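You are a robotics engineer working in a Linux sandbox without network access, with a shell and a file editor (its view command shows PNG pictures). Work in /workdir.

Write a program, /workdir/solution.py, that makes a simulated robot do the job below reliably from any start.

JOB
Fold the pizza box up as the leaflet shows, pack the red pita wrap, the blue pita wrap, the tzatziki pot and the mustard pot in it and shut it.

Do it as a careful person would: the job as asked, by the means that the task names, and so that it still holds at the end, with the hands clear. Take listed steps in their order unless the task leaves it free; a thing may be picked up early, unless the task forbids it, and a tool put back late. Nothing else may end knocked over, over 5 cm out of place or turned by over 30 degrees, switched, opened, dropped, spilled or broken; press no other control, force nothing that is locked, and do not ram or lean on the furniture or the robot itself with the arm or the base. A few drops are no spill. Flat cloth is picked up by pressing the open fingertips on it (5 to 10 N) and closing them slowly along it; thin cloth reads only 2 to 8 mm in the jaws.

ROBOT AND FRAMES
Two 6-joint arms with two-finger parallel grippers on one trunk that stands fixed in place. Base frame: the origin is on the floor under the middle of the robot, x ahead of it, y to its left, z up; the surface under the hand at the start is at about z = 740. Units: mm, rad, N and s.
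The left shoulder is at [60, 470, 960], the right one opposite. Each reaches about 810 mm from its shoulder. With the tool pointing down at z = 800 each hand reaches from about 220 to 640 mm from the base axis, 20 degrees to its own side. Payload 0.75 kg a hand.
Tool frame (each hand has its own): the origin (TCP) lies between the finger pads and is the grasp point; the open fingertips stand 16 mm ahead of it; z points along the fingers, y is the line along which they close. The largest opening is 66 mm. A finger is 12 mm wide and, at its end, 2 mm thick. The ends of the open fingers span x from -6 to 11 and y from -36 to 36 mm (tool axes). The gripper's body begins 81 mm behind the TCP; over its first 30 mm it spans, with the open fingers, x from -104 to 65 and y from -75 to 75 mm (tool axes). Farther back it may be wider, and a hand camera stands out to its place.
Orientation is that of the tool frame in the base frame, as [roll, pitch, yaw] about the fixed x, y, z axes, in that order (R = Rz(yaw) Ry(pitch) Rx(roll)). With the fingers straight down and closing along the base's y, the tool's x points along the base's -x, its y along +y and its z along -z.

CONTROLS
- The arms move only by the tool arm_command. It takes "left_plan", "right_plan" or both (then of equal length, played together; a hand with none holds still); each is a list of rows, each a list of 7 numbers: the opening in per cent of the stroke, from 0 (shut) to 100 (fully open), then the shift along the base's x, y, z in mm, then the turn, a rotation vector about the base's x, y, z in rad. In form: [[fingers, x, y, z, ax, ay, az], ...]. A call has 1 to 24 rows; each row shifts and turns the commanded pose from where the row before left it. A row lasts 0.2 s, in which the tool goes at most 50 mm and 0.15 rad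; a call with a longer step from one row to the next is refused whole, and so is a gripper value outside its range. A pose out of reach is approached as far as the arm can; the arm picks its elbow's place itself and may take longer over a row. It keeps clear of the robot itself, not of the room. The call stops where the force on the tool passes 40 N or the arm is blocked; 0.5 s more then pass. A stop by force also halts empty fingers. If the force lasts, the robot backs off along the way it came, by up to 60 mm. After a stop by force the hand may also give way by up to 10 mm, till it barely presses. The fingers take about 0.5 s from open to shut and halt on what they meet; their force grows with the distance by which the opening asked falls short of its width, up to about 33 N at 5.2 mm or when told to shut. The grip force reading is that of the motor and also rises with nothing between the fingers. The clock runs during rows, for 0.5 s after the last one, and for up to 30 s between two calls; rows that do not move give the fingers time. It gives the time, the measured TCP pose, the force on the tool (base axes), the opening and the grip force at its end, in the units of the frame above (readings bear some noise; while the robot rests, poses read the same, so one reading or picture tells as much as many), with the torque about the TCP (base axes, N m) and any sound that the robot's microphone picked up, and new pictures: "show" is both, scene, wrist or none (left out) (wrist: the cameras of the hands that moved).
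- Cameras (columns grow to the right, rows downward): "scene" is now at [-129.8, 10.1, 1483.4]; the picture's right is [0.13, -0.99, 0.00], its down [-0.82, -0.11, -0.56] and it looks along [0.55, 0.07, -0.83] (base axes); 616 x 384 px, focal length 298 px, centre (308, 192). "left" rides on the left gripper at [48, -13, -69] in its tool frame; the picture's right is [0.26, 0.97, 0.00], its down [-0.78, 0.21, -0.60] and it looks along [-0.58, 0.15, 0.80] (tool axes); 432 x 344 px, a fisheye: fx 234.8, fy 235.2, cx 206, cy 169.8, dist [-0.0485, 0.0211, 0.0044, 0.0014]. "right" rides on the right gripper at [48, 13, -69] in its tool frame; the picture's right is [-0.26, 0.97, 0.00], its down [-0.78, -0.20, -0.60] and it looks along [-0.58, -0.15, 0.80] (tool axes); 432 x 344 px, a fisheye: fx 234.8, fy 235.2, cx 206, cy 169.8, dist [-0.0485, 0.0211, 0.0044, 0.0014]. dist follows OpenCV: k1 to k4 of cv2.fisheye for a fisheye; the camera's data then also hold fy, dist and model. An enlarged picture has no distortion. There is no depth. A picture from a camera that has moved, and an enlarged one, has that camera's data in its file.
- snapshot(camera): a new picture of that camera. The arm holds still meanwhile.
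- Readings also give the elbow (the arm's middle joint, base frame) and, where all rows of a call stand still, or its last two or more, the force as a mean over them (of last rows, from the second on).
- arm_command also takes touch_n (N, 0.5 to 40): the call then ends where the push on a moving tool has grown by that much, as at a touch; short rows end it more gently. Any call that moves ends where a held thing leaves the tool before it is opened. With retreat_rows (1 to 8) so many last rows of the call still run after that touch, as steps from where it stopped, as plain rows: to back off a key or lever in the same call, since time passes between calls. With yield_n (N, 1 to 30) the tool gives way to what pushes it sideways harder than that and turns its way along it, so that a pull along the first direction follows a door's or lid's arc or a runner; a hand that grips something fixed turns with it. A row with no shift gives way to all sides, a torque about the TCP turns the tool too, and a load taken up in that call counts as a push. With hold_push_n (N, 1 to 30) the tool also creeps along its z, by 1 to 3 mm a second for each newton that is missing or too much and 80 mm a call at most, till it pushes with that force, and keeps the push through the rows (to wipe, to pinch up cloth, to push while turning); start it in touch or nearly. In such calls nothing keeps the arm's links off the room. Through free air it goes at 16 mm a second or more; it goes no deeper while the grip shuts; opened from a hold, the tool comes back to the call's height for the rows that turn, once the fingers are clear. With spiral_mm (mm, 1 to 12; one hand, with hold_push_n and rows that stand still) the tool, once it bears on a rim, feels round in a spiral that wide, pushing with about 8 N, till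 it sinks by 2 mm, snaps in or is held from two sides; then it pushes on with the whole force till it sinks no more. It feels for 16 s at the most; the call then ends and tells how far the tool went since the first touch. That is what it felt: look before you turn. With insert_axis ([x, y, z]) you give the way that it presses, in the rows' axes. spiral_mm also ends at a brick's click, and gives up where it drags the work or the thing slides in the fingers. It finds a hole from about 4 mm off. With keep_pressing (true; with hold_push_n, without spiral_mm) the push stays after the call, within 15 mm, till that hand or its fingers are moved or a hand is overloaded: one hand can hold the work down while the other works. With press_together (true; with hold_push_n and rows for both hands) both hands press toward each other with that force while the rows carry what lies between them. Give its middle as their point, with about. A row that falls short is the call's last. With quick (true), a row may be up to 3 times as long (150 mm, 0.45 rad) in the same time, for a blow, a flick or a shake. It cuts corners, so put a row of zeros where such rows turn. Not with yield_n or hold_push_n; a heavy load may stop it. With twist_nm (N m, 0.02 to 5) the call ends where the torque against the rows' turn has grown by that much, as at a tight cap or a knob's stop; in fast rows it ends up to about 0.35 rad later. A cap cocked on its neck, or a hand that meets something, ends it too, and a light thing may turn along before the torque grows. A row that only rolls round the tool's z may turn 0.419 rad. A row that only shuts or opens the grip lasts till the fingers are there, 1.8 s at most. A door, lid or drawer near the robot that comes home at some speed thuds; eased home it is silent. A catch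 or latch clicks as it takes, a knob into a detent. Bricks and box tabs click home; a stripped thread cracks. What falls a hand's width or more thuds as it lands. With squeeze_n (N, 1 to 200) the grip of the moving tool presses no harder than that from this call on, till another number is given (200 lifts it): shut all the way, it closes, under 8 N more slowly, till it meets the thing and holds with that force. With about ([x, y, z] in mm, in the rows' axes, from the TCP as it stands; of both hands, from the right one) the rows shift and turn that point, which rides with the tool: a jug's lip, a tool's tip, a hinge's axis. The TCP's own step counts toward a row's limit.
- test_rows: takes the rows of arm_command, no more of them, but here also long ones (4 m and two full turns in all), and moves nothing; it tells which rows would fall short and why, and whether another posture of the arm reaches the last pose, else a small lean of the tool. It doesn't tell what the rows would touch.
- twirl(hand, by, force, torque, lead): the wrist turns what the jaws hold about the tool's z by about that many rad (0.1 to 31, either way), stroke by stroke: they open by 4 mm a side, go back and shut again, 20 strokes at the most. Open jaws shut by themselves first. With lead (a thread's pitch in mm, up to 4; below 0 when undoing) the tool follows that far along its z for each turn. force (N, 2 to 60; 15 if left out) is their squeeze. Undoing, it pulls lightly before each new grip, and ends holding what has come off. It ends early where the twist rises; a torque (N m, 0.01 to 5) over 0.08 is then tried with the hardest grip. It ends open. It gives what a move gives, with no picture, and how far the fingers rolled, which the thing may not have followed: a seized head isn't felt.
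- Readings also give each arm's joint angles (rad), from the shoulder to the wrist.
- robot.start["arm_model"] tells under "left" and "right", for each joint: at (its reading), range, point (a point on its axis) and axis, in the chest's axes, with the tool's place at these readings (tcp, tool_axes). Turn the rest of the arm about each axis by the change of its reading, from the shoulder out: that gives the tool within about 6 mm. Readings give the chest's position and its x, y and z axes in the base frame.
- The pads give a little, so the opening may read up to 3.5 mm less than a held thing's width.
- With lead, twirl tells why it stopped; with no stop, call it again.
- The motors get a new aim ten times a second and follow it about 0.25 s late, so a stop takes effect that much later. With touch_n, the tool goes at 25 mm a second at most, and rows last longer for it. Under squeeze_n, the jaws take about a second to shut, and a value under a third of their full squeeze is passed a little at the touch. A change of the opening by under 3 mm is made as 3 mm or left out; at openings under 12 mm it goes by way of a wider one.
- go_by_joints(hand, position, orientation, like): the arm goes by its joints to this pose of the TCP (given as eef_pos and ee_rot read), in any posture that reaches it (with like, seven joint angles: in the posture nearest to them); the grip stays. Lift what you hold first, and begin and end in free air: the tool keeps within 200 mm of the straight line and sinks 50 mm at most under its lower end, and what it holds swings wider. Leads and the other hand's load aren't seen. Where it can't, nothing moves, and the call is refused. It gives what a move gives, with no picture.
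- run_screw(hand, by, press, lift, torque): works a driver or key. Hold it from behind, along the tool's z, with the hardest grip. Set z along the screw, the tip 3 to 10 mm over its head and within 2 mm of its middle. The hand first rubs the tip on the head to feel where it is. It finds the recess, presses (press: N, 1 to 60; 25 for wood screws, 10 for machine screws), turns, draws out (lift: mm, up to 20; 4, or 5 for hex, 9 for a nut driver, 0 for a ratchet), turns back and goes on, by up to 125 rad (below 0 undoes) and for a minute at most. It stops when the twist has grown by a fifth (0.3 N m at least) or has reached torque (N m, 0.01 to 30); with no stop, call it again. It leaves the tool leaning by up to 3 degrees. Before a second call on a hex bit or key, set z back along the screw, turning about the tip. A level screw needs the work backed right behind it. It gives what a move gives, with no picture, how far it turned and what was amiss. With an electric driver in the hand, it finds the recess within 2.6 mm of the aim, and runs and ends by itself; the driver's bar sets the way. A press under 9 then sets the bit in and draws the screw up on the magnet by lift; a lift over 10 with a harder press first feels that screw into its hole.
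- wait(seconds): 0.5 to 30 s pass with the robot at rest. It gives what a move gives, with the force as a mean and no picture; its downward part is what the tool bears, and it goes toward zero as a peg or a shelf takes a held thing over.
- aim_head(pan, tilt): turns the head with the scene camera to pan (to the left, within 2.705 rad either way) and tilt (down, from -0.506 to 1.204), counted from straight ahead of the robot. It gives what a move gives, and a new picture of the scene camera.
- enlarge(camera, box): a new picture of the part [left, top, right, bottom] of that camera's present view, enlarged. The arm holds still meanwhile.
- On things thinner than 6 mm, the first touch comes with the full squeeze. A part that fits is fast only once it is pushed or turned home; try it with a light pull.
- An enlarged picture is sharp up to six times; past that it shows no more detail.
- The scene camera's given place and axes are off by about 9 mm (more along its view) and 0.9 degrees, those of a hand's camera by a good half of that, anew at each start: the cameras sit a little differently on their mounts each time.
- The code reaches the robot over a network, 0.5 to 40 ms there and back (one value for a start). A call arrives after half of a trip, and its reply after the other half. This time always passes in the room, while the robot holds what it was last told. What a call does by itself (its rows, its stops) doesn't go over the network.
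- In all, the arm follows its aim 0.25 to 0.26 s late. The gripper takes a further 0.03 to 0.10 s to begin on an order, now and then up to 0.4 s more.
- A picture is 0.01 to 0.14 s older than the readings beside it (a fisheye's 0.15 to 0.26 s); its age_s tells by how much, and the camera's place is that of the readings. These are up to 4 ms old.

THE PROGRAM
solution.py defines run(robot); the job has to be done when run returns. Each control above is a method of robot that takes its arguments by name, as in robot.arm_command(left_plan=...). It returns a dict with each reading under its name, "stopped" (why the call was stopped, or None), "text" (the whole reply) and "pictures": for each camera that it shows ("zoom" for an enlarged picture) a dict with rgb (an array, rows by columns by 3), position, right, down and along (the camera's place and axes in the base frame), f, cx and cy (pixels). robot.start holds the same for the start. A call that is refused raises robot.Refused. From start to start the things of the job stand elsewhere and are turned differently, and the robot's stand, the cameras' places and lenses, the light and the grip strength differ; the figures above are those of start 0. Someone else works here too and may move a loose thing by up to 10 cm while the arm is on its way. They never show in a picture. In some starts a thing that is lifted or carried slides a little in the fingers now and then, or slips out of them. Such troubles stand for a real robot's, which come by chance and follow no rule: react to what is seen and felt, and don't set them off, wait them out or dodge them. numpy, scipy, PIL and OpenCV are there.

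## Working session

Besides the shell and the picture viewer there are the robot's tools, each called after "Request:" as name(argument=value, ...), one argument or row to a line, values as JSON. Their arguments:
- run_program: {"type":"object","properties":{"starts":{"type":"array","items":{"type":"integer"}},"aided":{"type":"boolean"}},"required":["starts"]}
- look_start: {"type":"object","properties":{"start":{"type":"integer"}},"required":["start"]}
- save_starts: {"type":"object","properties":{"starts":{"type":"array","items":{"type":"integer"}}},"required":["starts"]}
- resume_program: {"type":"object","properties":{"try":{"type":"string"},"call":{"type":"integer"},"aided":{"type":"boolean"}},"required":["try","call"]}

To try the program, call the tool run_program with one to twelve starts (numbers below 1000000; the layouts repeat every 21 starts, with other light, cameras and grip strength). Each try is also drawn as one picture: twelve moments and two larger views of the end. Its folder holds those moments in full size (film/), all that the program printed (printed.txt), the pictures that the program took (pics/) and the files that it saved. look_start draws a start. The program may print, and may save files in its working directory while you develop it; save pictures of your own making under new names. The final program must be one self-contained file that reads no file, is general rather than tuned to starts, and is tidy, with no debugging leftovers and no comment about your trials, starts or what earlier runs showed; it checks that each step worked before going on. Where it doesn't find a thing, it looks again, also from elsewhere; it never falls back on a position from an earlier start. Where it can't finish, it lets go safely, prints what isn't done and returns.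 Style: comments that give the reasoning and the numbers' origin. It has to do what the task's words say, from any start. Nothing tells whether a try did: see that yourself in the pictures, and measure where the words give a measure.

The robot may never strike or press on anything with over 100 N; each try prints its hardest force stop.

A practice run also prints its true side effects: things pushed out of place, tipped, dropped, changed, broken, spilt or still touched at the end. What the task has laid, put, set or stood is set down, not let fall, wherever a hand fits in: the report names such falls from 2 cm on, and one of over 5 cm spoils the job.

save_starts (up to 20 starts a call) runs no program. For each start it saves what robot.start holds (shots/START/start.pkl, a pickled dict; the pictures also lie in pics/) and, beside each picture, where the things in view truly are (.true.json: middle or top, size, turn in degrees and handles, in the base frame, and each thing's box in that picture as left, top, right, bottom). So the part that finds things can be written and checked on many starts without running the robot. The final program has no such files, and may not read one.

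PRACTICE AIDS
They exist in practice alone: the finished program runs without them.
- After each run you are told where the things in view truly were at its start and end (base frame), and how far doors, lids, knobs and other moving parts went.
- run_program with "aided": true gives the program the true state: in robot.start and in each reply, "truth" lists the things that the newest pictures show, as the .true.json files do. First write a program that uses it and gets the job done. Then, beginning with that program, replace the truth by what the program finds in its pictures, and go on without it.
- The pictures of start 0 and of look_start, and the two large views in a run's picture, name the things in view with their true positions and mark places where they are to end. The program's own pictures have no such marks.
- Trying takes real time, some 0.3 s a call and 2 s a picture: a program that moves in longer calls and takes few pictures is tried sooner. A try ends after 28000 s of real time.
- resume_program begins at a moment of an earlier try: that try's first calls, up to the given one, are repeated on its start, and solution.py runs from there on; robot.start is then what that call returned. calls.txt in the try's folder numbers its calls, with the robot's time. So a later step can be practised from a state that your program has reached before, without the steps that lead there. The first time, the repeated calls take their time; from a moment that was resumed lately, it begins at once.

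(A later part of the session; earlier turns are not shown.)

```bash
cd /workdir; sed -n 305,345p src/g_fold.py; cat src/c_arms.py; cat src/z_debug.py
```

```text
        """Roll the inner wall over the ears with the leading finger, then pinch it home against the
        other finger, which stays outside the front wall."""
        arms = self.arms

        def at(wall, curl, gap=50, moment=0, off=0):
            # Two creases share the curl, and whichever gives first takes most of it. Only a push
            # close to them loads the wall top's enough more to make sure that it is that one.
            spot, top = np.interp(curl, (85, 110), (174, 198)), np.interp(curl, (13, 100, 150), (0, 70, 85))
            angles = {'front wall': wall, 'wall top': top, 'inner wall': curl - top}
            R = tool((0, 1), (0, -1), np.interp(curl, (35, 90), (20, 0)))
            if gap is None:
                gap = 110 - (against('inner wall', angles, (0, spot), R, -1)[0] + R @ TIP)[1]
            return self.on('inner wall', angles, (0, spot), R, 1000 * moment / (spot - 155.7), -1, gap, off=off)

        def astride(gap, z, asked=None, force=0):
            return self.aim((0, 109 - gap / 2, z), tool((0, 1)), gap if asked is None else asked, -UP * force)

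        if self.angle('wall top') > 30:
            # It has been begun before.
            if self.front_holds():
                return
            self.read('wall top', low=0, high=80)
        self.hold((0, -30), flipped=True)
        if self.angle('wall top') + self.angle('inner wall') > 60:
            ways = BY_FACE, BY_EDGE
            self.regain_front()
        else:
            ways = BY_EDGE,
            self.reach(left=lambda: at(53, 10, off=12))
            arms.go('left', *(at(53 + 37 * k, 10 + 20 * k, moment=0.12 * k) for k in np.linspace(0, 1, 9)), step=5)
            self.expect({'wall top': 52, 'inner wall': 22})
            arms.go('left', *(at(90, curl, moment=0.27) for curl in range(35, 86, 5)), step=3)
            note(arms, f'creased {arms.lag("left")} {vec(arms.reply["left_wrist_force"])} {peek(self, "")}')  #D
            arms.go('left', *(at(90, curl, moment=0.25) for curl in range(90, 111, 4)), step=5)
        arms.go('left', *(at(90, curl, None, 0.13 if curl > 130 else 0.25)
                          for curl in (114, 120, 128, 136, 143, 150)), step=5)
        note(arms, f'rolled {arms.lag("left")} {peek(self, "")}')  #D
        for way in ways:
            arms.go('left', *(astride(gap, z) for gap, z in way[:3]), step=4)
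            arms.go('left', *(astride(gap, z) for gap, z in way[3:]), *[astride(9, 11, 0)] * 4)
            note(arms, f'shut {arms.gap("left")} {self.where("left")} {peek(self, "")}')  #D


# ------------------------------------------------------------------------------ moving

class Setback(Exception):
    """A step went wrong in a way that another attempt may mend."""


# Where a hand is truly to be, its opening, and the force with which it is to push (a vector
# in the base frame). None keeps what was asked before.
Aim = namedtuple('Aim', 'p R gap push', defaults=(None,) * 4)
NO_PUSH, NOTHING = np.zeros(3), np.zeros((0, 3))

# The joints as measured by loading them: stiffness in N m/rad, sag under the arm's own weight
# in rad per metre of lever, and the dead band of their friction.
STIFFNESS = vec(190, 230, 200, 75, 200, 20)
SAG = rad(vec(0, 3.1, 0.8, 1.9, 4.5, 0))
DEAD_BAND = rad(vec(0.15, 0.42, 0.35, 0.2, 0.28, 0.1))
SHOULDER_DEAD_BAND = rad(1.475)     # more of it per metre of lever


class Arms:
    """Takes the hands to true poses. The rows of arm_command are relative to a command that the
    soft joints never quite reach, so that command is kept track of here and is set ahead of
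    the aim by the sag, the friction and the give under the force wanted."""

    def __init__(self, robot, state):
        self.robot, self.state, self.reply = robot, state, robot.start
        self.clicks = 0
        self.carried = None     # the Load, while a hand has one
        if RESUME: self.aim = {}; return  #D
        self.aim, self.command, self.play = {}, {}, {}
        for hand in SIDE:
            self.aim[hand] = Aim(gap=min(self.gap(hand), STROKE))
            self.start_over(hand)

    def call(self, control, **arguments):
        try:
            reply = getattr(self.robot, control)(**arguments)
        except self.robot.Refused as refusal:
            raise Setback(f'{control} was refused: {refusal}')
        if 'left_eef_pos' in reply:
            self.reply = reply
        self.clicks += str(reply.get('heard')).count('click')
        record(self, control, arguments, reply)  #D
        return reply

    def wait(self, seconds):
        self.call('wait', seconds=seconds)

    def gap(self, hand):
        return self.reply[hand + '_finger_gap']

    def pose(self, hand):
        """True pose of the TCP."""
        return forward(hand, inverse(hand, *read_pose(self.reply, hand)) + values(self.state, OFFSET[hand]))

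    def lag(self, hand):
        return self.aim[hand].p - self.pose(hand)[0]

    def start_over(self, hand):
        """A stop sets the commands of both hands to where they were, and they have sagged since."""
        self.aim[hand] = Aim(*self.pose(hand), self.aim[hand].gap, NO_PUSH)
        self.play[hand] = np.full(6, 0.4)
        self.command[hand] = self.command_for(hand, inverse(hand, *self.pose(hand)), NO_PUSH)

    def trim(self, hand):
        """Put what a hand in free air is off its aim down to the command; the next row mends it."""
        (p, R), aim, (command_p, command_R) = self.pose(hand), self.aim[hand], self.command[hand]
        self.command[hand] = command_p + p - aim.p, R @ aim.R.T @ command_R

    def command_for(self, hand, q, push):
        J, R = forward(hand, q, jacobian=True), forward(hand, q)[1]
        # The weight is taken to act 110 mm behind the TCP.
        lever = -(J[2] - 110 * np.cross(J[3:].T, R[:, 2])[:, 2]) / 1000
        band = DEAD_BAND + SHOULDER_DEAD_BAND * lever[1] * np.eye(6)[1]
        give = J[:3].T @ push / 1000 / STIFFNESS
        return forward(hand, q + give - SAG * lever + band * self.play[hand] - values(self.state, OFFSET[hand]))

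    def rows_to(self, hand, goal, count):
        """Rows that take a hand in a straight line from its aim to the goal."""
        start, rows = self.aim[hand], []
        swing, q = rotvec(goal.R @ start.R.T), inverse(hand, start.p, start.R)
        for k in np.arange(1, count + 1) / count:
            before, q = q, inverse(hand, start.p + k * (goal.p - start.p), rot(k * swing) @ start.R)
            if q is None or before is None or (q < JOINT_MIN).any() or (q > JOINT_MAX).any() or norm(q - before) > 1.5:
                raise Setback(f'the {hand} hand cannot reach {goal.p.round()}')
            push = start.push + k * (goal.push - start.push)
            # A joint sticks on the side it last came from; under load it creeps off it.
            self.play[hand] = np.clip((q - before) / rad(0.04) if push.any()
                                      else self.play[hand] + (q - before) / rad(0.1), -1, 1)
            (p0, R0), (p1, R1) = self.command[hand], self.command_for(hand, q, push)
            self.command[hand] = p1, R1
            rows.append(np.r_[100 * goal.gap / STROKE, p1 - p0, rotvec(R1 @ R0.T)])
        self.aim[hand] = goal
        return rows

    def plan(self, paths, step, swing):
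        """Rows for each hand along its path of aims, at most step mm and swing rad a row. Each
        comes with the aims that it is heading for."""
        plan = []
        for i in range(max(map(len, paths.values()))):
            goals, count = {}, 1
            for hand, path in paths.items():
                now = self.aim[hand]
                goal = Aim(*(old if new is None else new for old, new in zip(now, path[min(i, len(path) - 1)])))
                goals[hand] = goal._replace(gap=np.clip(goal.gap, 0, STROKE))
                needed = max(norm(goal.p - now.p) / step, norm(rotvec(goal.R @ now.R.T)) / swing,
                             norm(goal.push - now.push) / 6)
                count = max(count, int(np.ceil(needed - 1e-6)))
            for rows in zip(*[self.rows_to(hand, goal, count) for hand, goal in goals.items()]):
                # The corrections may have lengthened a row beyond the limit of 50 mm and 0.15 rad.
                parts = 1 + int(max(max(norm(row[1:4]) / 49, norm(row[4:]) / 0.148) for row in rows))
                part = {hand: np.r_[row[0], row[1:] / parts].tolist() for hand, row in zip(goals, rows)}
                plan += [(part, dict(self.aim))] * parts
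        return plan

    def move(self, paths, step=25, swing=0.1, **options):
        """Move one hand or both, each through its list of aims."""
        before = dict(self.aim), dict(self.command), dict(self.play)
        try:
            plan = self.plan(paths, step, swing)
        except Setback:
            self.aim, self.command, self.play = before
            raise
        for first in range(0, len(plan), 24):
            rows = {hand + '_plan': [row[hand] for row, _ in plan[first:first + 24]] for hand in paths}
            reply = self.call('arm_command', **rows, **options)
            trouble = reply['stopped'] or ('out of reach' in reply['text'] and 'a pose was out of reach')
            if trouble:
                for hand in SIDE if reply['stopped'] else paths:
                    self.start_over(hand)
                slip = re.search(r'row (\d+).*left the tool', trouble)
                if self.carried or not slip:
                    raise Setback(trouble)
                # The robot takes card that gives way between the fingers for a thing that it has lost.
                rest = plan[first + int(slip[1]) - 1:]
                return self.move({hand: [aims[hand] for _, aims in rest] for hand in SIDE}, step, swing, **options)

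    def go(self, hand, *aims, **options):
        self.move({hand: list(aims)}, **options)

    def lift(self, hand, by):
        self.go(hand, Aim(push=NO_PUSH), Aim(self.aim[hand].p + UP * by), step=12)

    def cross(self, goals, height, obstacles=NOTHING):
        """Rise to the height over the table and go straight to above the goals. The hand turns as
        its joints allow, not the shortest way. It keeps 42 mm above the obstacles' points within
        130 mm: a wrap hangs 21 mm below the TCP, and the camera of a leaning hand up to 32."""
        def raised(p):
            near = obstacles[norm(obstacles[:, :2] - p[:2], axis=1) < 130]
            return vec(*p[:2], max(p[2], TABLE + height, *near[:, 2] + 42))

        paths = {}
        for hand, goal in goals.items():
            now = self.aim[hand]
            a, b = raised(now.p), raised(goal.p)
            # An arm that is stretched draws in as it rises.
            inward = unit((SHOULDER[hand] - a) * (1, 1, 0))
            a = next((a + inward * d for d in range(0, 101, 10) if slack(hand, a + inward * d, now.R) > -0.03), a)
            qa, qb = inverse(hand, a, now.R), inverse(hand, b, goal.R)
            if qa is None or qb is None:
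                raise Setback(f'the {hand} hand cannot pass that high')
            count = 1 + int(max(np.abs(qb - qa).max() / 0.12, norm(b - a) / 35))
            paths[hand] = [Aim(a, push=NO_PUSH)]
            for k in np.arange(1, count + 1) / count:
                paths[hand].append(Aim(raised(a + k * (b - a)), forward(hand, qa + k * (qb - qa))[1], goal.gap))
        self.move(paths, step=42, swing=0.14)

    def descend(self, goals):
        """Come straight down to the goals, mending the error twice on the way."""
        self.move({hand: [Aim(goal.p + UP * dz, goal.R, goal.gap) for dz in (30, 26, 20, 15)]
                   for hand, goal in goals.items()}, step=42, swing=0.14)
        for hand in goals:
            self.trim(hand)
        self.move({hand: [goal._replace(push=NO_PUSH)] for hand, goal in goals.items()}, step=4)
        note(self, 'landed', *[(h, self.lag(h)) for h in goals if norm(self.lag(h)) > 2.5], quiet=True)  #D
        for hand in goals:
            self.trim(hand)

    def park(self, *hands, height=130, obstacles=NOTHING):
        """Put hands where they hide nothing on the table from the scene camera."""
        self.cross({hand: Aim(vec(330, 470 * SIDE[hand], 950), tool((0, 1))) for hand in hands}, height, obstacles)


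import pickle as _pickle
np.set_printoptions(precision=1, suppress=True, linewidth=200)
_LOG, _TRUTH = [], {}
def _short(n): return ''.join(w[0] for w in n.split()[:-1]).upper() + n.split()[-1]
def _out(*a):
    with open('out.txt', 'a') as f: f.write(' '.join(f'{x:.1f}' if isinstance(x, float) else str(x) for x in a) + '\n')
def record(arms, control, arguments, reply):
    slim = {k: v for k, v in reply.items() if k != 'text'}
    _LOG.append(dict(name=control, kw=arguments, r=slim, t=arms.reply['time_s'], aim={h: tuple(a) for h, a in arms.aim.items()}, state=dict(arms.state)))
    for x in reply.get('truth') or []:
        n = x['name'].replace('pizza box ', '').replace('left', 'far').replace('right', 'near').replace('lid wing', 'wing')
        _TRUTH[n] = dict(x, i=len(_LOG))
    if reply.get('heard'): note(arms, 'HEARD', reply['heard'])
    if reply.get('stopped'): note(arms, 'STOP', reply['stopped'][:150])
def note(arms, *a, quiet=False):
    if not (quiet and len(a) == 1): _out(f"#{len(_LOG)} {arms.reply['time_s']:.0f}s", *a)
def report(watch, share, creases):
    s = watch.state; b = _TRUTH.get('pizza box'); fresh = {n: x for n, x in _TRUTH.items() if x['i'] == len(_LOG)}
    e = vec(s['x'] - b['centre'][0], s['y'] - b['centre'][1], s['yaw'] - b['yaw'] % 360 + 180) if 'pizza box' in fresh and b['tilt'] < 5 else ''
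    t = lambda n: f"/{fresh[n]['now']:.0f}" if n in fresh else ''
    note(watch.arms, ' look' + '!' * bool(creases), vec(s['x'], s['y'], s['yaw']), f'q={share:.2f}', e,
         *[f"{_short(n)}={s.get(n, 0):.0f}{t(n)}" for n in CREASES + ['tray'] if n in creases or (n in fresh and abs(fresh[n]['now'] - s.get(n, 0) - s.get('tray', 0) * (n == 'back wall')) > 9)])
def dump(): _pickle.dump(_LOG, open('log.pkl', 'wb'))
def truth_of(name, place):
    t = _TRUTH.get(name)
    if not t or place is None: return ''
    return f"err {place[:2] - t['centre'][:2]} {(place[2] - t['yaw']) % 180 - 90 if 'wrap' in name else 0:.0f} z={t['centre'][2]} tilt={t['tilt']}"
def angles(arms, tag=''):
    note(arms, ' ', tag, *[f"{_short(n)}={x['now']:.0f}" for n, x in _TRUTH.items() if x['i'] == len(_LOG) and abs(x.get('now', 0)) > 4])
def peek(job, name):
    if not job.arms.robot.start.get('truth'): return ''
    job.watch.box_picture(job.state)
    return ' '.join(f"{_short(n)}={x['now']:.0f}" for n, x in _TRUTH.items() if x['i'] == len(_LOG) and 'now' in x and (n == name or (not name and abs(x['now']) > 4)))
def wrist_check(job, hand):
    s, (q,) = fit([job.watch.from_hand(hand)], job.state, {'x': 4, 'y': 4, 'yaw': 0.5}, (25, 16, 10, 6, 4))
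    return f"wrist={values(s, ('x', 'y', 'yaw')) - values(job.state, ('x', 'y', 'yaw'))} q={q:.1f}"
RESUME, UNTIL, FROM, _MARKS, _AT = None, None, None, {}, {}
def mark(job, what):
    robot, job.arms.robot = job.arms.robot, None
    reply, job.arms.reply = job.arms.reply, {k: v for k, v in job.arms.reply.items() if k != 'pictures'}
    scene = job.watch.scene; job.watch.scene = None
    if scene: _MARKS['scene'] = scene.data
    if what in [s[0] for s in steps(job)]: _AT['step'] = what
    _MARKS[len(_LOG)] = _pickle.dumps(_plain((_AT['step'], what, {k: v for k, v in vars(job).items() if k not in ('arms', 'watch')}, vars(job.arms), {k: v for k, v in vars(job.watch).items() if k != 'arms'})))
    job.arms.robot, job.arms.reply, job.watch.scene = robot, reply, scene
    if what not in [s[0] for s in steps(job)]: note(job.arms, 'MARK', what)
    _pickle.dump(_MARKS, open('marks.pkl', 'wb'))
def _plain(x):
    if isinstance(x, Aim): return ('AIM', *x)
    if isinstance(x, dict): return {k: _plain(v) for k, v in x.items()}
    if isinstance(x, tuple): return tuple(_plain(v) for v in x)
    return x
def _typed(x):
    if isinstance(x, tuple) and len(x) == 5 and isinstance(x[0], str) and x[0] == 'AIM': return Aim(*x[1:])
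    if isinstance(x, dict): return {k: _typed(v) for k, v in x.items()}
    if isinstance(x, tuple): return tuple(_typed(v) for v in x)
    return x
def resumed(job):
    if RESUME:
        folder, n = RESUME; M = _pickle.load(open(f'/workdir/runs/{folder}/marks.pkl', 'rb')); robot = job.arms.robot
        _AT['step'], _AT['what'], a, b, c = _typed(_pickle.loads(M[n]))
        vars(job).update(a); vars(job.arms).update(b); vars(job.watch).update(c)
        job.arms.robot = robot; job.arms.state = job.watch.state = job.state; job.watch.scene = Picture('scene', M['scene'])
        _LOG.extend([None] * n)
        if 'tipped' in job.state: job.state['tray'] = job.state.pop('tipped'); job.watch.loose.pop('tipped', 0)
        if FROM: _AT['step'] = _AT['what'] = FROM
    return job
def rest(todo):
    names = [s[0] for s in todo]
    todo = todo[names.index(_AT['step']) if RESUME else 0:names.index(UNTIL) + 1 if UNTIL else None]
    if RESUME and _AT['what'] != _AT['step']: todo[0] = (todo[0][0], getattr(todo[0][1].__self__, _AT['what']))
    return todo
def held_truth(arms, name, hand):
    t = _TRUTH.get(name)
    if not t or t['i'] != len(_LOG): return ''
    p, R = arms.pose(hand)
    return f"in={(vec(t['centre']) - p) @ R} tilt={t['tilt']} z={t['foot_top_z']}"
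```

```bash
cd /workdir; cat src/a_geometry.py; cat dev/o.sh dev/pics.py; ls runs | tail -30
```

```text
"""Fold a pizza box as its leaflet shows, pack two wraps and two pots in it and shut it.

Units are mm, N and s. Angles of creases and of the tool are in degrees, joint angles and
rotation vectors in rad.

The box frame has its origin on the table under the middle of the box's floor. Y points to
the front wall and X to the far side; the box is worked on with X along the robot's x.
"""
import re
from collections import namedtuple
from contextlib import suppress
from itertools import chain, product

import cv2
import numpy as np
from scipy.ndimage import map_coordinates
from scipy.optimize import least_squares, minimize
from scipy.spatial.transform import Rotation


# ------------------------------------------------------------------------------ geometry

def vec(*values):
    return np.array(values[0] if len(values) == 1 else values, float)


rad, deg, norm = np.radians, np.degrees, np.linalg.norm
EX, EY, UP = np.eye(3)
TABLE = 740.0


def unit(v):
    return vec(v) / norm(v)


def rot(v):
    """Matrix of a rotation vector."""
    return cv2.Rodrigues(vec(v))[0]


def rotvec(R):
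    return Rotation.from_matrix(R).as_rotvec()


def turn(axis, degrees):
    return rot(axis * rad(degrees))


def axes(z, y):
    """Tool axes with the fingers along z, closing as nearly as possible along y."""
    z = unit(z)
    y = unit(y - z * (z @ y))
    return np.stack([np.cross(y, z), y, z], 1)


def tool(closing, lean=(1, 0), tilt=0):
    """Tool axes with the fingers pointing down and, by tilt, in the level direction lean."""
    z = unit([*lean, 0]) * np.sin(rad(tilt)) - UP * np.cos(rad(tilt))
    return axes(z, vec(*closing, 0))


def leaning(lean, tilt):
    """As tool, with the jaws closing across the lean and the hand's bulky side uppermost."""
    return tool((-lean[1], lean[0]), lean, tilt)


# ------------------------------------------------------------------------------ the arms

SIDE = {'left': 1, 'right': -1}
SHOULDER = {hand: vec(60, 470 * side, 960) for hand, side in SIDE.items()}
# Link lengths and joint ranges as robot.start["arm_model"] gives them.
UPPER_ARM, ELBOW_OFFSET, FOREARM, HAND = 300.0, 59.55, 300.0, 199.7
JOINT_MIN = vec(-3.054, -1.815, 0.035, -3.054, -1.832, -3.054)
JOINT_MAX = vec(3.054, 1.221, 3.106, 3.054, 2.199, 3.054)
LINK_TO_TOOL = vec([0, 0, 1], [0, 1, 0], [-1, 0, 0])
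STROKE = 66.0
TIP = vec(2, 0, 16)     # middle of the shut fingertips, in tool axes
# Corners of the gripper's body, of its camera bracket and of the wrist, in tool axes.
HAND_CORNERS = vec([(x, y, z) for x in (-30, 30) for y in (-75, 75) for z in (-66, -100)]
                   + [(x, y, z) for x in (-112, 65) for y in (-25, 25) for z in (-80, -135)]
                   + [(x, y, -230) for x in (-32, 32) for y in (-32, 32)] + [TIP])


def forward(hand, q, jacobian=False):
    """Position and axes of the TCP at the joint angles q, or the Jacobian there."""
    s = -SIDE[hand]
    waist = rot(UP * s * q[0])
    elbow = SHOULDER[hand] + waist @ rot(EY * q[1]) @ vec(ELBOW_OFFSET, 0, UPPER_ARM)
    forearm = waist @ rot(EY * (q[1] + q[2] - np.pi / 2))
    wrist = elbow + forearm[:, 0] * FOREARM
    bent = forearm @ rot(EX * s * q[3]) @ rot(EY * q[4])
    p = wrist + bent[:, 0] * HAND
    if not jacobian:
        return p, bent @ rot(EX * s * q[5]) @ LINK_TO_TOOL
    about = vec(s * UP, waist[:, 1], waist[:, 1], s * forearm[:, 0], bent[:, 1], s * bent[:, 0])
    at = vec(SHOULDER[hand], SHOULDER[hand], elbow, wrist, wrist, wrist)
    return np.c_[np.cross(about, p - at), about].T


def inverse(hand, p, R):
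    """Joint angles (elbow up) for a pose of the TCP, or None beyond the arm's length."""
    s = -SIDE[hand]
    w = p - R[:, 2] * HAND - SHOULDER[hand]
    yaw, r, d = np.arctan2(w[1], w[0]), np.hypot(w[0], w[1]), norm(w)
    upper = np.hypot(UPPER_ARM, ELBOW_OFFSET)
    if d > upper + FOREARM - 0.5:
        return None
    rise = np.arctan2(w[2], r) + np.arccos((upper ** 2 + d * d - FOREARM ** 2) / (2 * upper * d))
    shoulder = np.pi / 2 - rise - np.arctan2(ELBOW_OFFSET, UPPER_ARM)
    pitch = np.arctan2(upper * np.sin(rise) - w[2], r - upper * np.cos(rise))
    M = (rot(UP * yaw) @ rot(EY * pitch)).T @ R @ LINK_TO_TOOL.T
    return vec(s * yaw, shoulder, pitch + np.pi / 2 - shoulder, s * np.arctan2(M[1, 0], -M[2, 0]),
               np.arccos(np.clip(M[0, 0], -1, 1)), s * np.arctan2(M[0, 1], M[0, 2]))


def slack(hand, p, R):
    """How far, in about rad, a pose is from a joint's limit, a stretched arm or a straight wrist."""
    q = inverse(hand, p, R)
    if q is None:
        return -9.0
    stretch = (590 - norm(p - R[:, 2] * HAND - SHOULDER[hand])) / 150
    return min(stretch, (q - JOINT_MIN).min(), (JOINT_MAX - q).min(), q[4] - 0.2)


def surroundings(p, R):
    """By how much the hand keeps off the robot's platform, which reaches to x = 165 and z = 830,
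    and off the strip along the table's back in which the leaflet stands, leaning backwards."""
    x, y, z = (HAND_CORNERS @ R.T + p).T
    return (np.maximum(x - 195, z - 880).min(),
            np.max([615 + 0.3 * (z - TABLE) - x, y - 200, -480 - y, z - 1030], 0).min())


def read_pose(reply, hand):
    """Pose of the TCP as the motors' readings give it."""
    return vec(reply[hand + '_eef_pos']), Rotation.from_euler('xyz', reply[hand + '_ee_rot']).as_matrix()


# ------------------------------------------------------------------------------ the blank

CARD = 3.2      # thickness
Panel = namedtuple('Panel', 'parent hinge out corners')


def blank_panels():
    """The blank's panels as measured flat: each with the panel it hangs on, a point of that
    crease, the direction from the crease to its free edge, and its corners."""
    def both(half):
        return half + [(-x, y) for x, y in half[::-1]]

    panels = {
        'floor': (None, (0, 0), (0, 1), both([(101.5, 106.5), (101.5, -106.5)])),
        'front wall': ('floor', (0, 106.5), (0, 1), both([(103, 155.7), (103, 106.5)])),
        'wall top': ('front wall', (0, 155.7), (0, 1), both([(99.6, 162.4), (99.8, 155.7)])),
        'inner wall': ('wall top', (0, 162.4), (0, 1),
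                       both([(40, 211), (41, 214), (73, 214), (74, 211), (96.5, 211), (99.6, 162.4)])),
        'back wall': ('floor', (0, -106.5), (0, -1), both([(103, -106.5), (103, -155.6)])),
        'lid': ('back wall', (0, -155.6), (0, -1), both([(98.3, -155.6), (98.3, -359.5)])),
        'lid flap': ('lid', (0, -358.6), (0, -1), both([(91.8, -358.6), (80.5, -400.5)]))}
    for side, s in (('far', 1), ('near', -1)):
        def mirror(corners):
            return [(s * x, y) for x, y in corners][::s]

        wall = side + ' side'
        panels[wall] = ('floor', (s * 101.5, 0), (s, 0),
                        mirror([(151.2, 104), (151.2, -104), (101.5, -104), (101.5, 104)]))
        panels[side + ' front ear'] = (wall, (s * 127, 103.3), (0, 1), mirror(
            [(105, 164.5), (140.5, 164.5), (149.7, 144), (149.7, 103.3), (104.7, 103.3)]))
        panels[side + ' back ear'] = (wall, (s * 127, -103.3), (0, -1), mirror(
            [(149.7, -103.3), (149.7, -141), (140.5, -161), (104.5, -161), (104.7, -103.3)]))
        panels[side + ' wing'] = ('lid', (s * 97, -270), (s, 0), mirror(
            [(97, -162.5), (108, -167), (119, -178), (130, -193), (138.2, -208), (138.2, -337.5), (97, -352.5)]))
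    return {name: Panel(parent, vec(*hinge, CARD / 2), vec(*out, 0), vec(corners))
            for name, (parent, hinge, out, corners) in panels.items()}


PANELS = blank_panels()
CREASES = [name for name in PANELS if name != 'floor']


def placed(name, angles):
    """Rotation and shift that take a panel from the flat blank to its place in the box frame.
    The angle "tray" tips all but the back wall and the lid backwards about that wall's crease."""
    panel = PANELS[name]
    if panel.parent is None:
        R, hinge = turn(EX, angles.get('tray', 0)), PANELS['back wall'].hinge
        return R, hinge - R @ hinge
    R0, t0 = placed(panel.parent, angles)
    angle = angles.get(name, 0) + (angles.get('tray', 0) if name == 'back wall' else 0)
    R = turn(vec(panel.out[1], -panel.out[0], 0), angle)
    return R0 @ R, R0 @ (panel.hinge - R @ panel.hinge) + t0


def box_frame(state):
    """Axes and origin of the box frame in the base frame."""
    return turn(UP, state['yaw']), vec(state['x'], state['y'], TABLE)


def rim(corners, step=4):
    """Points along a clockwise polygon, its direction at each, and which are clear of a corner."""
    points, along, plain = [], [], []
    for a, b in zip(corners, np.roll(corners, -1, 0)):
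        n = int(norm(b - a) / step) + 1
        points += [a + (b - a) * k / n for k in range(n)]
        along += [unit(b - a)] * n
        plain += [k > 0 for k in range(n)]
    flat = np.zeros(len(points))
    return np.c_[points, flat], np.c_[along, flat], np.array(plain)


RIMS = {name: rim(panel.corners) for name, panel in PANELS.items()}
#!/bin/bash
# o.sh run start [grep pattern] [from] [to]
f=/workdir/runs/$(printf %03d $1)_start$2/out.txt
awk -v a=${4:-0} -v b=${5:-99999} '{n=substr($1,2)+0; if(n>=a && n<=b) print}' $f | grep -E -e "${3:-.}" | sed -E 's/ [0-9]+s / /; s/ +/ /g; s/\[ /[/g; s/ \]/]/g; s/\.( |\])/\1/g; s/ pita wrap| pot//g; s/array//g' | cut -c1-210
"""pics.py run start cols name... : montage of a run's saved pictures"""
import sys, glob
from PIL import Image, ImageDraw
r, s, cols = map(int, sys.argv[1:4]); W, H = 420, 280
names = sys.argv[4:]; out = Image.new('RGB', (W*cols, H*-(-len(names)//cols)))
for i, n in enumerate(names):
    f = glob.glob(f'/workdir/runs/{r:03d}_start{s}/pics/{n}_*.png')[0]
    im = Image.open(f).convert('RGB'); im.thumbnail((W, H)); ImageDraw.Draw(im).text((4, 4), n, fill='yellow')
    out.paste(im, (W*(i % cols), H*(i//cols)))
out.save('/workdir/v/a.png')
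088_start109
088_start110
088_start111
088_start112
088_start113
088_start114
089_start105
089_start106
089_start108
089_start114
090_start106
090_start114
091_start106
091_start108
091_start114
092_start106
092_start108
092_start114
093_start115
093_start116
093_start117
093_start118
093_start119
093_start120
093_start121
093_start122
093_start123
093_start124
094_start116
094_start121
```

```bash
cd /workdir; ls runs/093_start116/pics | tail -30; cat runs/093_start116/printed.txt | cut -c1-250; tail -60 runs/093_start116/calls.txt | cut -c1-220
```

```text
943_zoom.json
943_zoom.png
945_zoom.json
945_zoom.png
950_zoom.json
950_zoom.png
958_zoom.json
958_zoom.png
959_zoom.json
959_zoom.png
961_zoom.json
961_zoom.png
966_zoom.json
966_zoom.png
974_zoom.json
974_zoom.png
975_zoom.json
975_zoom.png
977_zoom.json
977_zoom.png
982_zoom.json
982_zoom.png
990_zoom.json
990_zoom.png
991_zoom.json
991_zoom.png
993_zoom.json
993_zoom.png
998_zoom.json
998_zoom.png
pack the blue pita wrap: the right hand cannot reach [545. 472. 833.]
shut the lid: stopped in row 2 (right hand): the force on the tool passed its limit at 40 N (the readings are from after the stop); the commanded pose is now the measured one
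shut the lid: stopped in row 2 (right hand): the force on the tool passed its limit at 40 N (the readings are from after the stop); the commanded pose is now the measured one
shut the lid: stopped in row 2 (right hand): the force on the tool passed its limit at 48 N (the readings are from after the stop); the commanded pose is now the measured one
shut the lid: stopped in row 2 (right hand): the force on the tool passed its limit at 43 N (the readings are from after the stop); the commanded pose is now the measured one
shut the lid: stopped in row 2 (right hand): the force on the tool passed its limit at 42 N (the readings are from after the stop); the commanded pose is now the measured one
shut the lid: stopped in row 4 (right hand): the force on the tool passed its limit at 40 N (the readings are from after the stop); the commanded pose is now the measured one
shut the lid: stopped in row 2 (right hand): the force on the tool passed its limit at 41 N (the readings are from after the stop); the commanded pose is now the measured one
shut the lid: stopped in row 4 (right hand): the force on the tool passed its limit at 40 N (the readings are from after the stop); the commanded pose is now the measured one
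Not done: shut the lid
897 1586.2 s enlarge
898 1587.7 s arm_command
899 1589.0 s arm_command
900 1590.8 s arm_command
901 1593.1 s arm_command
902 1593.2 s enlarge
903 1597.8 s arm_command
904 1599.5 s arm_command
905 1600.9 s arm_command
906 1601.8 s arm_command
907 1604.7 s arm_command
908 1606.9 s arm_command
909 1611.7 s arm_command
910 1611.7 s enlarge
911 1612.0 s enlarge
912 1614.7 s arm_command
913 1614.7 s enlarge
914 1616.2 s arm_command
915 1617.6 s arm_command
916 1619.3 s arm_command
917 1621.7 s arm_command
918 1621.7 s enlarge
919 1626.2 s arm_command
920 1627.9 s arm_command
921 1629.6 s arm_command
922 1632.5 s arm_command
923 1635.5 s arm_command
924 1640.4 s arm_command
925 1640.4 s enlarge
926 1640.8 s enlarge
927 1643.5 s arm_command
928 1643.5 s enlarge
929 1645.0 s arm_command
930 1646.3 s arm_command
931 1648.1 s arm_command
932 1650.5 s arm_command
933 1650.5 s enlarge
934 1655.0 s arm_command
935 1656.8 s arm_command
936 1658.2 s arm_command
937 1659.0 s arm_command
938 1662.0 s arm_command
939 1664.1 s arm_command
940 1668.9 s arm_command
941 1668.9 s enlarge
942 1669.3 s enlarge
943 1672.0 s arm_command
944 1672.0 s enlarge
945 1673.5 s arm_command
946 1674.8 s arm_command
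947 1676.6 s arm_command
948 1678.9 s arm_command
949 1679.0 s enlarge
950 1683.6 s arm_command
951 1685.3 s arm_command
952 1686.9 s arm_command
953 1689.7 s arm_command
954 1692.7 s arm_command
955 1697.4 s arm_command
956 1698.4 s arm_command
```

```bash
cd /workdir; ls runs/093_start116/pics | tr '\n' ' ' | tail -c 900; echo; sed -n '815,897p' runs/093_start116/calls.txt | tr '\n' ';' | sed 's/ s arm_command/a/g; s/ s enlarge/E/g'; ls runs/093_start116 runs/093_start116/film
```

```text
om.png 870_right.json 870_right.png 882_zoom.json 882_zoom.png 890_zoom.json 890_zoom.png 891_zoom.json 891_zoom.png 892_zoom.json 892_zoom.png 893_zoom.json 893_zoom.png 894_zoom.json 894_zoom.png 896_zoom.json 896_zoom.png 901_zoom.json 901_zoom.png 909_zoom.json 909_zoom.png 910_zoom.json 910_zoom.png 912_zoom.json 912_zoom.png 917_zoom.json 917_zoom.png 925_zoom.json 925_zoom.png 926_zoom.json 926_zoom.png 928_zoom.json 928_zoom.png 933_zoom.json 933_zoom.png 942_zoom.json 942_zoom.png 943_zoom.json 943_zoom.png 945_zoom.json 945_zoom.png 950_zoom.json 950_zoom.png 958_zoom.json 958_zoom.png 959_zoom.json 959_zoom.png 961_zoom.json 961_zoom.png 966_zoom.json 966_zoom.png 974_zoom.json 974_zoom.png 975_zoom.json 975_zoom.png 977_zoom.json 977_zoom.png 982_zoom.json 982_zoom.png 990_zoom.json 990_zoom.png 991_zoom.json 991_zoom.png 993_zoom.json 993_zoom.png 998_zoom.json 998_zoom.png 
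815 1447.7a;816 1449.2a;817 1454.6a;818 1455.5a;819 1456.5a;820 1456.5E;821 1457.4a;822 1458.7a;823 1460.1a;824 1461.6a;825 1464.0a;826 1467.8a;827 1467.8E;828 1468.0E;829 1468.0E;830 1468.2E;831 1468.5E;832 1471.2a;833 1471.3E;834 1472.7a;835 1474.1a;836 1475.8a;837 1478.2a;838 1478.2E;839 1482.7a;840 1484.4a;841 1485.8a;842 1486.6a;843 1490.0a;844 1492.2a;845 1496.9a;846 1497.0E;847 1497.4E;848 1500.0a;849 1500.1E;850 1501.6a;851 1502.9a;852 1504.7a;853 1507.0a;854 1507.1E;855 1511.5a;856 1513.3a;857 1514.6a;858 1515.5a;859 1518.3a;860 1520.4a;861 1525.2a;862 1525.2E;863 1525.7E;864 1528.4a;865 1528.4E;866 1529.8a;867 1531.2a;868 1533.0a;869 1535.3a;870 1535.4E;871 1539.8a;872 1541.6a;873 1543.0a;874 1543.8a;875 1546.8a;876 1548.9a;877 1553.7a;878 1553.7E;879 1554.2E;880 1556.8a;881 1556.9E;882 1558.3a;883 1559.7a;884 1561.5a;885 1563.8a;886 1563.8E;887 1568.3a;888 1570.1a;889 1571.4a;890 1572.4a;891 1575.3a;892 1578.3a;893 1583.1a;894 1583.1E;895 1583.5E;896 1586.2a;897 1586.2E;runs/093_start116:
calls.txt
film
film.png
pics
printed.txt
solution.py

runs/093_start116/film:
00_0s.png
01_47s.png
02_99s.png
03_161s.png
04_258s.png
05_407s.png
06_562s.png
07_739s.png
08_917s.png
09_1130s.png
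10_1394s.png
11_1698s.png
```

```bash
cd /workdir; python dev/pics.py 93 116 2 990 991 993 998
```

```text
(no output)
```

View /workdir/v/a.png

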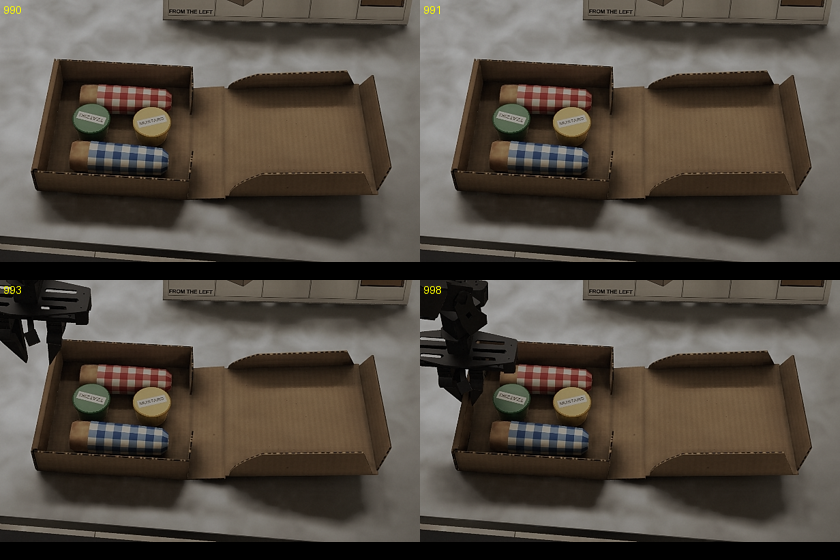

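```bash
cd /workdir; ls runs/093_start116/pics | grep png | awk -F_ '$1>640 && $1<860' | tr '\n' ' '; cat src/d_watch.py; sed -n 1,400p src/f_carry.py | grep -n "def "
```

```text
641_zoom.png 648_zoom.png 673_zoom.png 674_zoom.png 685_zoom.png 686_zoom.png 696_zoom.png 715_zoom.png 724_zoom.png 735_zoom.png 736_zoom.png 737_zoom.png 738_zoom.png 741_left.png 750_left.png 752_left.png 754_left.png 756_zoom.png 760_left.png 764_zoom.png 765_zoom.png 766_zoom.png 767_zoom.png 768_zoom.png 769_zoom.png 772_right.png 779_right.png 781_right.png 783_right.png 785_zoom.png 786_zoom.png 787_zoom.png 790_right.png 796_zoom.png 798_zoom.png 803_zoom.png 810_zoom.png 811_zoom.png 812_zoom.png 815_right.png 823_right.png 825_right.png 827_right.png 829_zoom.png 833_right.png 838_zoom.png 839_zoom.png 840_zoom.png 841_zoom.png 842_zoom.png 843_zoom.png 846_left.png 855_zoom.png 

# ------------------------------------------------------------------------------ watching

# Pans and tilts from which the scene camera has the whole table in view.
HEAD_AIMS = (0.08, 0.95), (0.16, 0.9), (0, 1)


class Watch:
    """Keeps the state up to date with the cameras."""

    def __init__(self, arms):
        self.arms, self.state = arms, arms.state
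        self.loose = {}     # for each crease that may have moved, by about how much
        self.scene = self.white = None
        self.hand_white, self.turns = {}, 0

    def turn_head(self):
        """Turn to the next of the head's aims."""
        pan, tilt = HEAD_AIMS[self.turns % len(HEAD_AIMS)]
        self.turns += 1
        self.scene = Picture('scene', self.arms.call('aim_head', pan=pan, tilt=tilt)['pictures']['scene'])
        self.white = table_white(self.scene, self.state)

    def enlarged(self, points, margin):
        """A picture of the part of the scene that holds the points, with a margin in mm."""
        around = vec(points)[:, None] + margin * vec([1, 1, 0], [1, -1, 0], [-1, 1, 0], [-1, -1, 0])
        uv = self.scene.project(around.reshape(-1, 3), self.scene.pose(self.state))
        size = self.scene.size
        half = size / 2 * np.clip((np.ptp(uv, axis=0) / size).max(), 1 / 6, 1)     # sharp up to six times
        middle = np.clip((uv.min(0) + uv.max(0)) / 2, half, size - half)
        reply = self.arms.call('enlarge', camera='scene', box=[int(v) for v in (*(middle - half), *(middle + half))])
        return Picture('scene', reply['pictures']['zoom']).balance(self.white)

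    def from_hand(self, hand):
        picture = Picture(hand, self.arms.call('snapshot', camera=hand)['pictures'][hand], self.arms.reply)
        return picture.balance(self.hand_white[hand]) if hand in self.hand_white else picture

    def table(self):
        return self.enlarged([(x, y, TABLE) for x in (200, 760) for y in (-560, 660)], 0)

    def other_views(self):
        """More pictures of the table: its quarters enlarged, then through the hands' cameras."""
        for x, y in product((320, 620), (-280, 360)):
            yield self.enlarged([(x, y, TABLE)], 330)
        for hand, x, y in product(SIDE, (330, 470), (450, 150)):
            self.arms.cross({hand: Aim(vec(x, y * SIDE[hand], TABLE + 220), tool((0, 1)))}, 220)
            self.arms.wait(0.5)
            picture = self.from_hand(hand)
            self.arms.park(hand, height=220)
            yield picture

    def box_picture(self, state):
        return self.enlarged(np.vstack([face[1] for face in faces(state, UP).values()]), 35)

    def follow(self, state, creases):
        """Fit the box from a first guess to a new picture, after reading off the creases named, each
        from its candidate angles. Keeps the result, and says so, only if most of the outline fits."""
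        picture, spread = self.box_picture(state), {'x': 8, 'y': 8, 'yaw': 2, **self.loose}
        state, (share,) = fit([picture], state, spread, (16, 10, 6, 4, 3, 3))
        if creases:
            for name in 2 * list(creases):
                state[name] = crease_angle(picture, state, name, creases[name])
            state, (share,) = fit([picture], state, spread, (10, 6, 4, 3, 3))
        if share > 0.64:
            self.state.update(state)
        report(self, share, creases)  #D
        return share > 0.64

    def look(self, creases=()):
        """Bring the box's place up to date. If it is not where it was, search the whole table."""
        if not self.follow(self.state, creases):
            found = search_box(self.table(), self.state, self.state['yaw'] + np.arange(-40, 41, 4))
            if not self.follow(found, creases):
                raise Setback('the box is not to be seen as expected')

    def survey_poses(self, hand, count=14):
        """Poses over the hand's part of the table, leaning and rolled every way so that each
        joint's offset shows, from which its camera sees much of the blank's outline."""
        start = self.arms.robot.start
        camera = Picture(hand, start['pictures'][hand], start)
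        outline = np.vstack([points for name, (_, points, _) in faces(self.state, UP).items()
                             if name.endswith(('side', 'ear', 'wing', 'flap', 'inner wall'))])
        draw, poses = np.random.default_rng(0).uniform, []
        for roll in np.linspace(-110, 110, count):
            best = (0,)
            for _ in range(60):
                p = vec(draw(290, 540), draw(-20, 330) if hand == 'left' else draw(-300, 60), TABLE + draw(90, 190))
                out = unit((p - SHOULDER[hand]) * (1, 1, 0))
                across = np.cross(UP, out)
                R = axes(out * draw(-0.1, 0.8) + across * draw(-0.5, 0.5) - UP, across) @ turn(UP, roll)
                if min(slack(hand, p + UP * dz, R) for dz in (0, 40)) > 0.1 and min(surroundings(p, R)) > 0:
                    camera.joints = inverse(hand, p, R)
                    uv = camera.project(outline, camera.pose({}))
                    # The fingers hide most of the picture's lower half.
                    best = max(best, (draw(0.6, 1) * (camera.shows(uv, 15) & (uv[:, 1] < 200)).sum(), p, R),
                               key=lambda entry: entry[0])
            if best[0]:
                poses.append(Aim(*best[1:], STROKE))
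        return poses

    def survey(self):
        """Calibrate cameras and arms on the flat blank. It has to lie still meanwhile."""
        self.state.update(search_box(self.table(), self.state, range(-180, 180, 4)))
        arms, scene, views = self.arms, [self.box_picture(self.state)], []
        self.state.update(fit(scene, self.state, {'x': 10, 'y': 10, 'yaw': 3}, (25, 16, 10))[0])
        for hand in SIDE:
            pictures = []
            for pose in self.survey_poses(hand):
                arms.cross({hand: pose}, 130)
                arms.go(hand, pose, Aim(), Aim())
                pictures.append(self.from_hand(hand))
            arms.park(hand)
            self.hand_white[hand] = hand_white(pictures, self.state)
            views += [picture.balance(self.hand_white[hand]) for picture in pictures]
        scene.append(self.box_picture(self.state))
        state, shares = calibrate(scene, views, self.state)
        note(arms, 'survey', vec(shares).round(1), *[deg(values(state, OFFSET[h])) for h in SIDE])  #D
        if min(shares[:2]) < 0.6 or np.percentile(shares[2:], 25) < 0.5:
            raise Setback('the pictures of the blank do not agree')
        self.state.update(state)
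        for hand in SIDE:
            arms.aim[hand] = Aim(*arms.pose(hand), *arms.aim[hand][2:])
10:def hand_clearance(aim, points):
19:def whole(name):
41:def opening(roll):
46:def grip_at(place, heading, lean, gap, rise=0):
54:def laying(down, swing, slide):
67:    def __init__(self, robot):
73:    def find(self, name, overview):
86:    def obstacles(self, but):
90:    def plan_grip(self, name, start, target):
95:        def best(hand, lean, place, gap, least_room):
115:    def take(self, name, target):
143:    def pick_up(self, name, hand, down):
168:    def slip(self):
178:    def hang(self):
183:    def check_grip(self, name, hand):
190:    def carry(self, name, target, floor):
211:    def set_down(self):
221:    def recover(self):
231:    def work_space(self, places):
244:    def bare_place(self, name, overview, free, onward=None):
259:    def set_aside(self, name, target):
265:    def clear_way(self, places):
275:    def spot_in_box(self, name):
280:    def in_box(self, name):
284:    def settle_tray(self):
290:    def pack(self, name):
```

```bash
cd /workdir; python dev/pics.py 93 116 3 724 735 736 756 764 785 810 838 855; sed -n 225,309p src/f_carry.py
```

```text
            arms.go(arms.carried.hand, *[Aim(gap=0)] * 3, squeeze_n=SQUEEZE)
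            if arms.gap(arms.carried.hand) > 25:
                self.set_down()
        arms.carried = None
        super().recover()

    def work_space(self, places):
        """Map of what the box sweeps on its way to the places, and of what the hands need there."""
        now, outlines = values(self.state, ('x', 'y', 'yaw')), []
        for share in np.linspace(0, 1, 8):
            pose = (1 - share) * now + share * vec(*places[0][:2], 0)
            outlines += [put_at(RIMS[name][0], pose) for name in PANELS]
        for place in places:
            # The fingers pry from outside each edge, and the hand lies low before the front wall.
            for half, back, front in ((170, -415, 230), (55, 0, 340)):
                corners = vec((-half, back, 0), (half, back, 0), (half, front, 0), (-half, front, 0))
                outlines.append(put_at(corners, (*place[:2], 0)))
        return filled([to_cells(points) for points in outlines], MAP_SIZE)

    def bare_place(self, name, overview, free, onward=None):
        """The nearest bare table to which a thing can be carried, and from where it can go to the
        place onward; or None. free tells, as a map, how far it is to what has to stay clear."""
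        others = filled([cv2.convexHull(to_cells(put_at(whole(other), place)).astype(np.float32))[:, 0]
                         for other, place in self.places.items() if other != name], MAP_SIZE)
        room = np.min([free - 25, distances(table_top(overview, self.state)) - 25, distances(1 - others) - 35], 0)
        x, y, _ = self.places[name]
        yaws = (0, 45, 90, 135) if THINGS[name].shape is WRAP else [0]
        targets = product(range(290, 590, 20), range(-500, 601, 15), yaws)
        targets = [t for t in sorted(targets, key=lambda t: np.hypot(t[0] - x, t[1] - y)) if least(room, name, t) > 0]
        # The nearest places are tried closely, the rest of the table more loosely.
        return next((vec(t) for t in targets[:240:4] + targets[240::len(targets) // 60 + 1]
                     if self.plan_grip(name, self.places[name], t)
                     and (onward is None or self.plan_grip(name, t, onward))), None)

    def set_aside(self, name, target):
        if target is None:
            raise Setback(f'there is no room for the {name}')
        note(self.arms, 'aside', name, self.places[name], target)  #D
        self.carry(name, lambda: target, 0)

    def clear_way(self, places):
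        """Move the things that lie where the box is to be worked on."""
        overview = self.watch.table()
        for name in THINGS:
            self.find(name, overview)
        free = distances(1 - self.work_space(places))
        for name in THINGS:
            if least(free, name, self.places[name]) < 12:
                self.set_aside(name, self.bare_place(name, overview, free))

    def spot_in_box(self, name):
        R, origin = box_frame(self.state)
        x, y, yaw = SPOTS[name]
        return vec(*(origin + R @ (x, y, 0))[:2], yaw + self.state['yaw'])

    def in_box(self, name):
        R, origin = box_frame(self.state)
        return np.abs((vec(*self.places[name][:2], TABLE) - origin) @ R).max() < 80

    def settle_tray(self):
        """22 mm off its place, the box is at the end of the right arm's reach."""
        self.watch.look()
        if self.off_place(LID_PLACE) > 22:
            self.shift_tray(LID_PLACE)

    def pack(self, name):
        self.settle_tray()
        overview = self.watch.table()
        self.find(name, overview)
        spot = self.spot_in_box(name)
        grip = self.plan_grip(name, self.places[name], spot)
        # What has slipped into the box on its way is laid properly too, if a hand can get at it.
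        if grip or not self.in_box(name):
            if not grip:
                # Either it lies so awkwardly that it takes a second grip, or the box is too far off.
                halfway = self.bare_place(name, overview, distances(1 - self.work_space([LID_PLACE])), spot)
                if halfway is None and self.off_place(NEAR_PLACE) > 6:
                    self.shift_tray(NEAR_PLACE)
                else:
                    self.set_aside(name, halfway)
            self.carry(name, lambda: self.spot_in_box(name), CARD)
            self.watch.look()
            self.find(name, self.watch.table())
        if not self.in_box(name):
            raise Setback(f'the {name} is not in the box')
```

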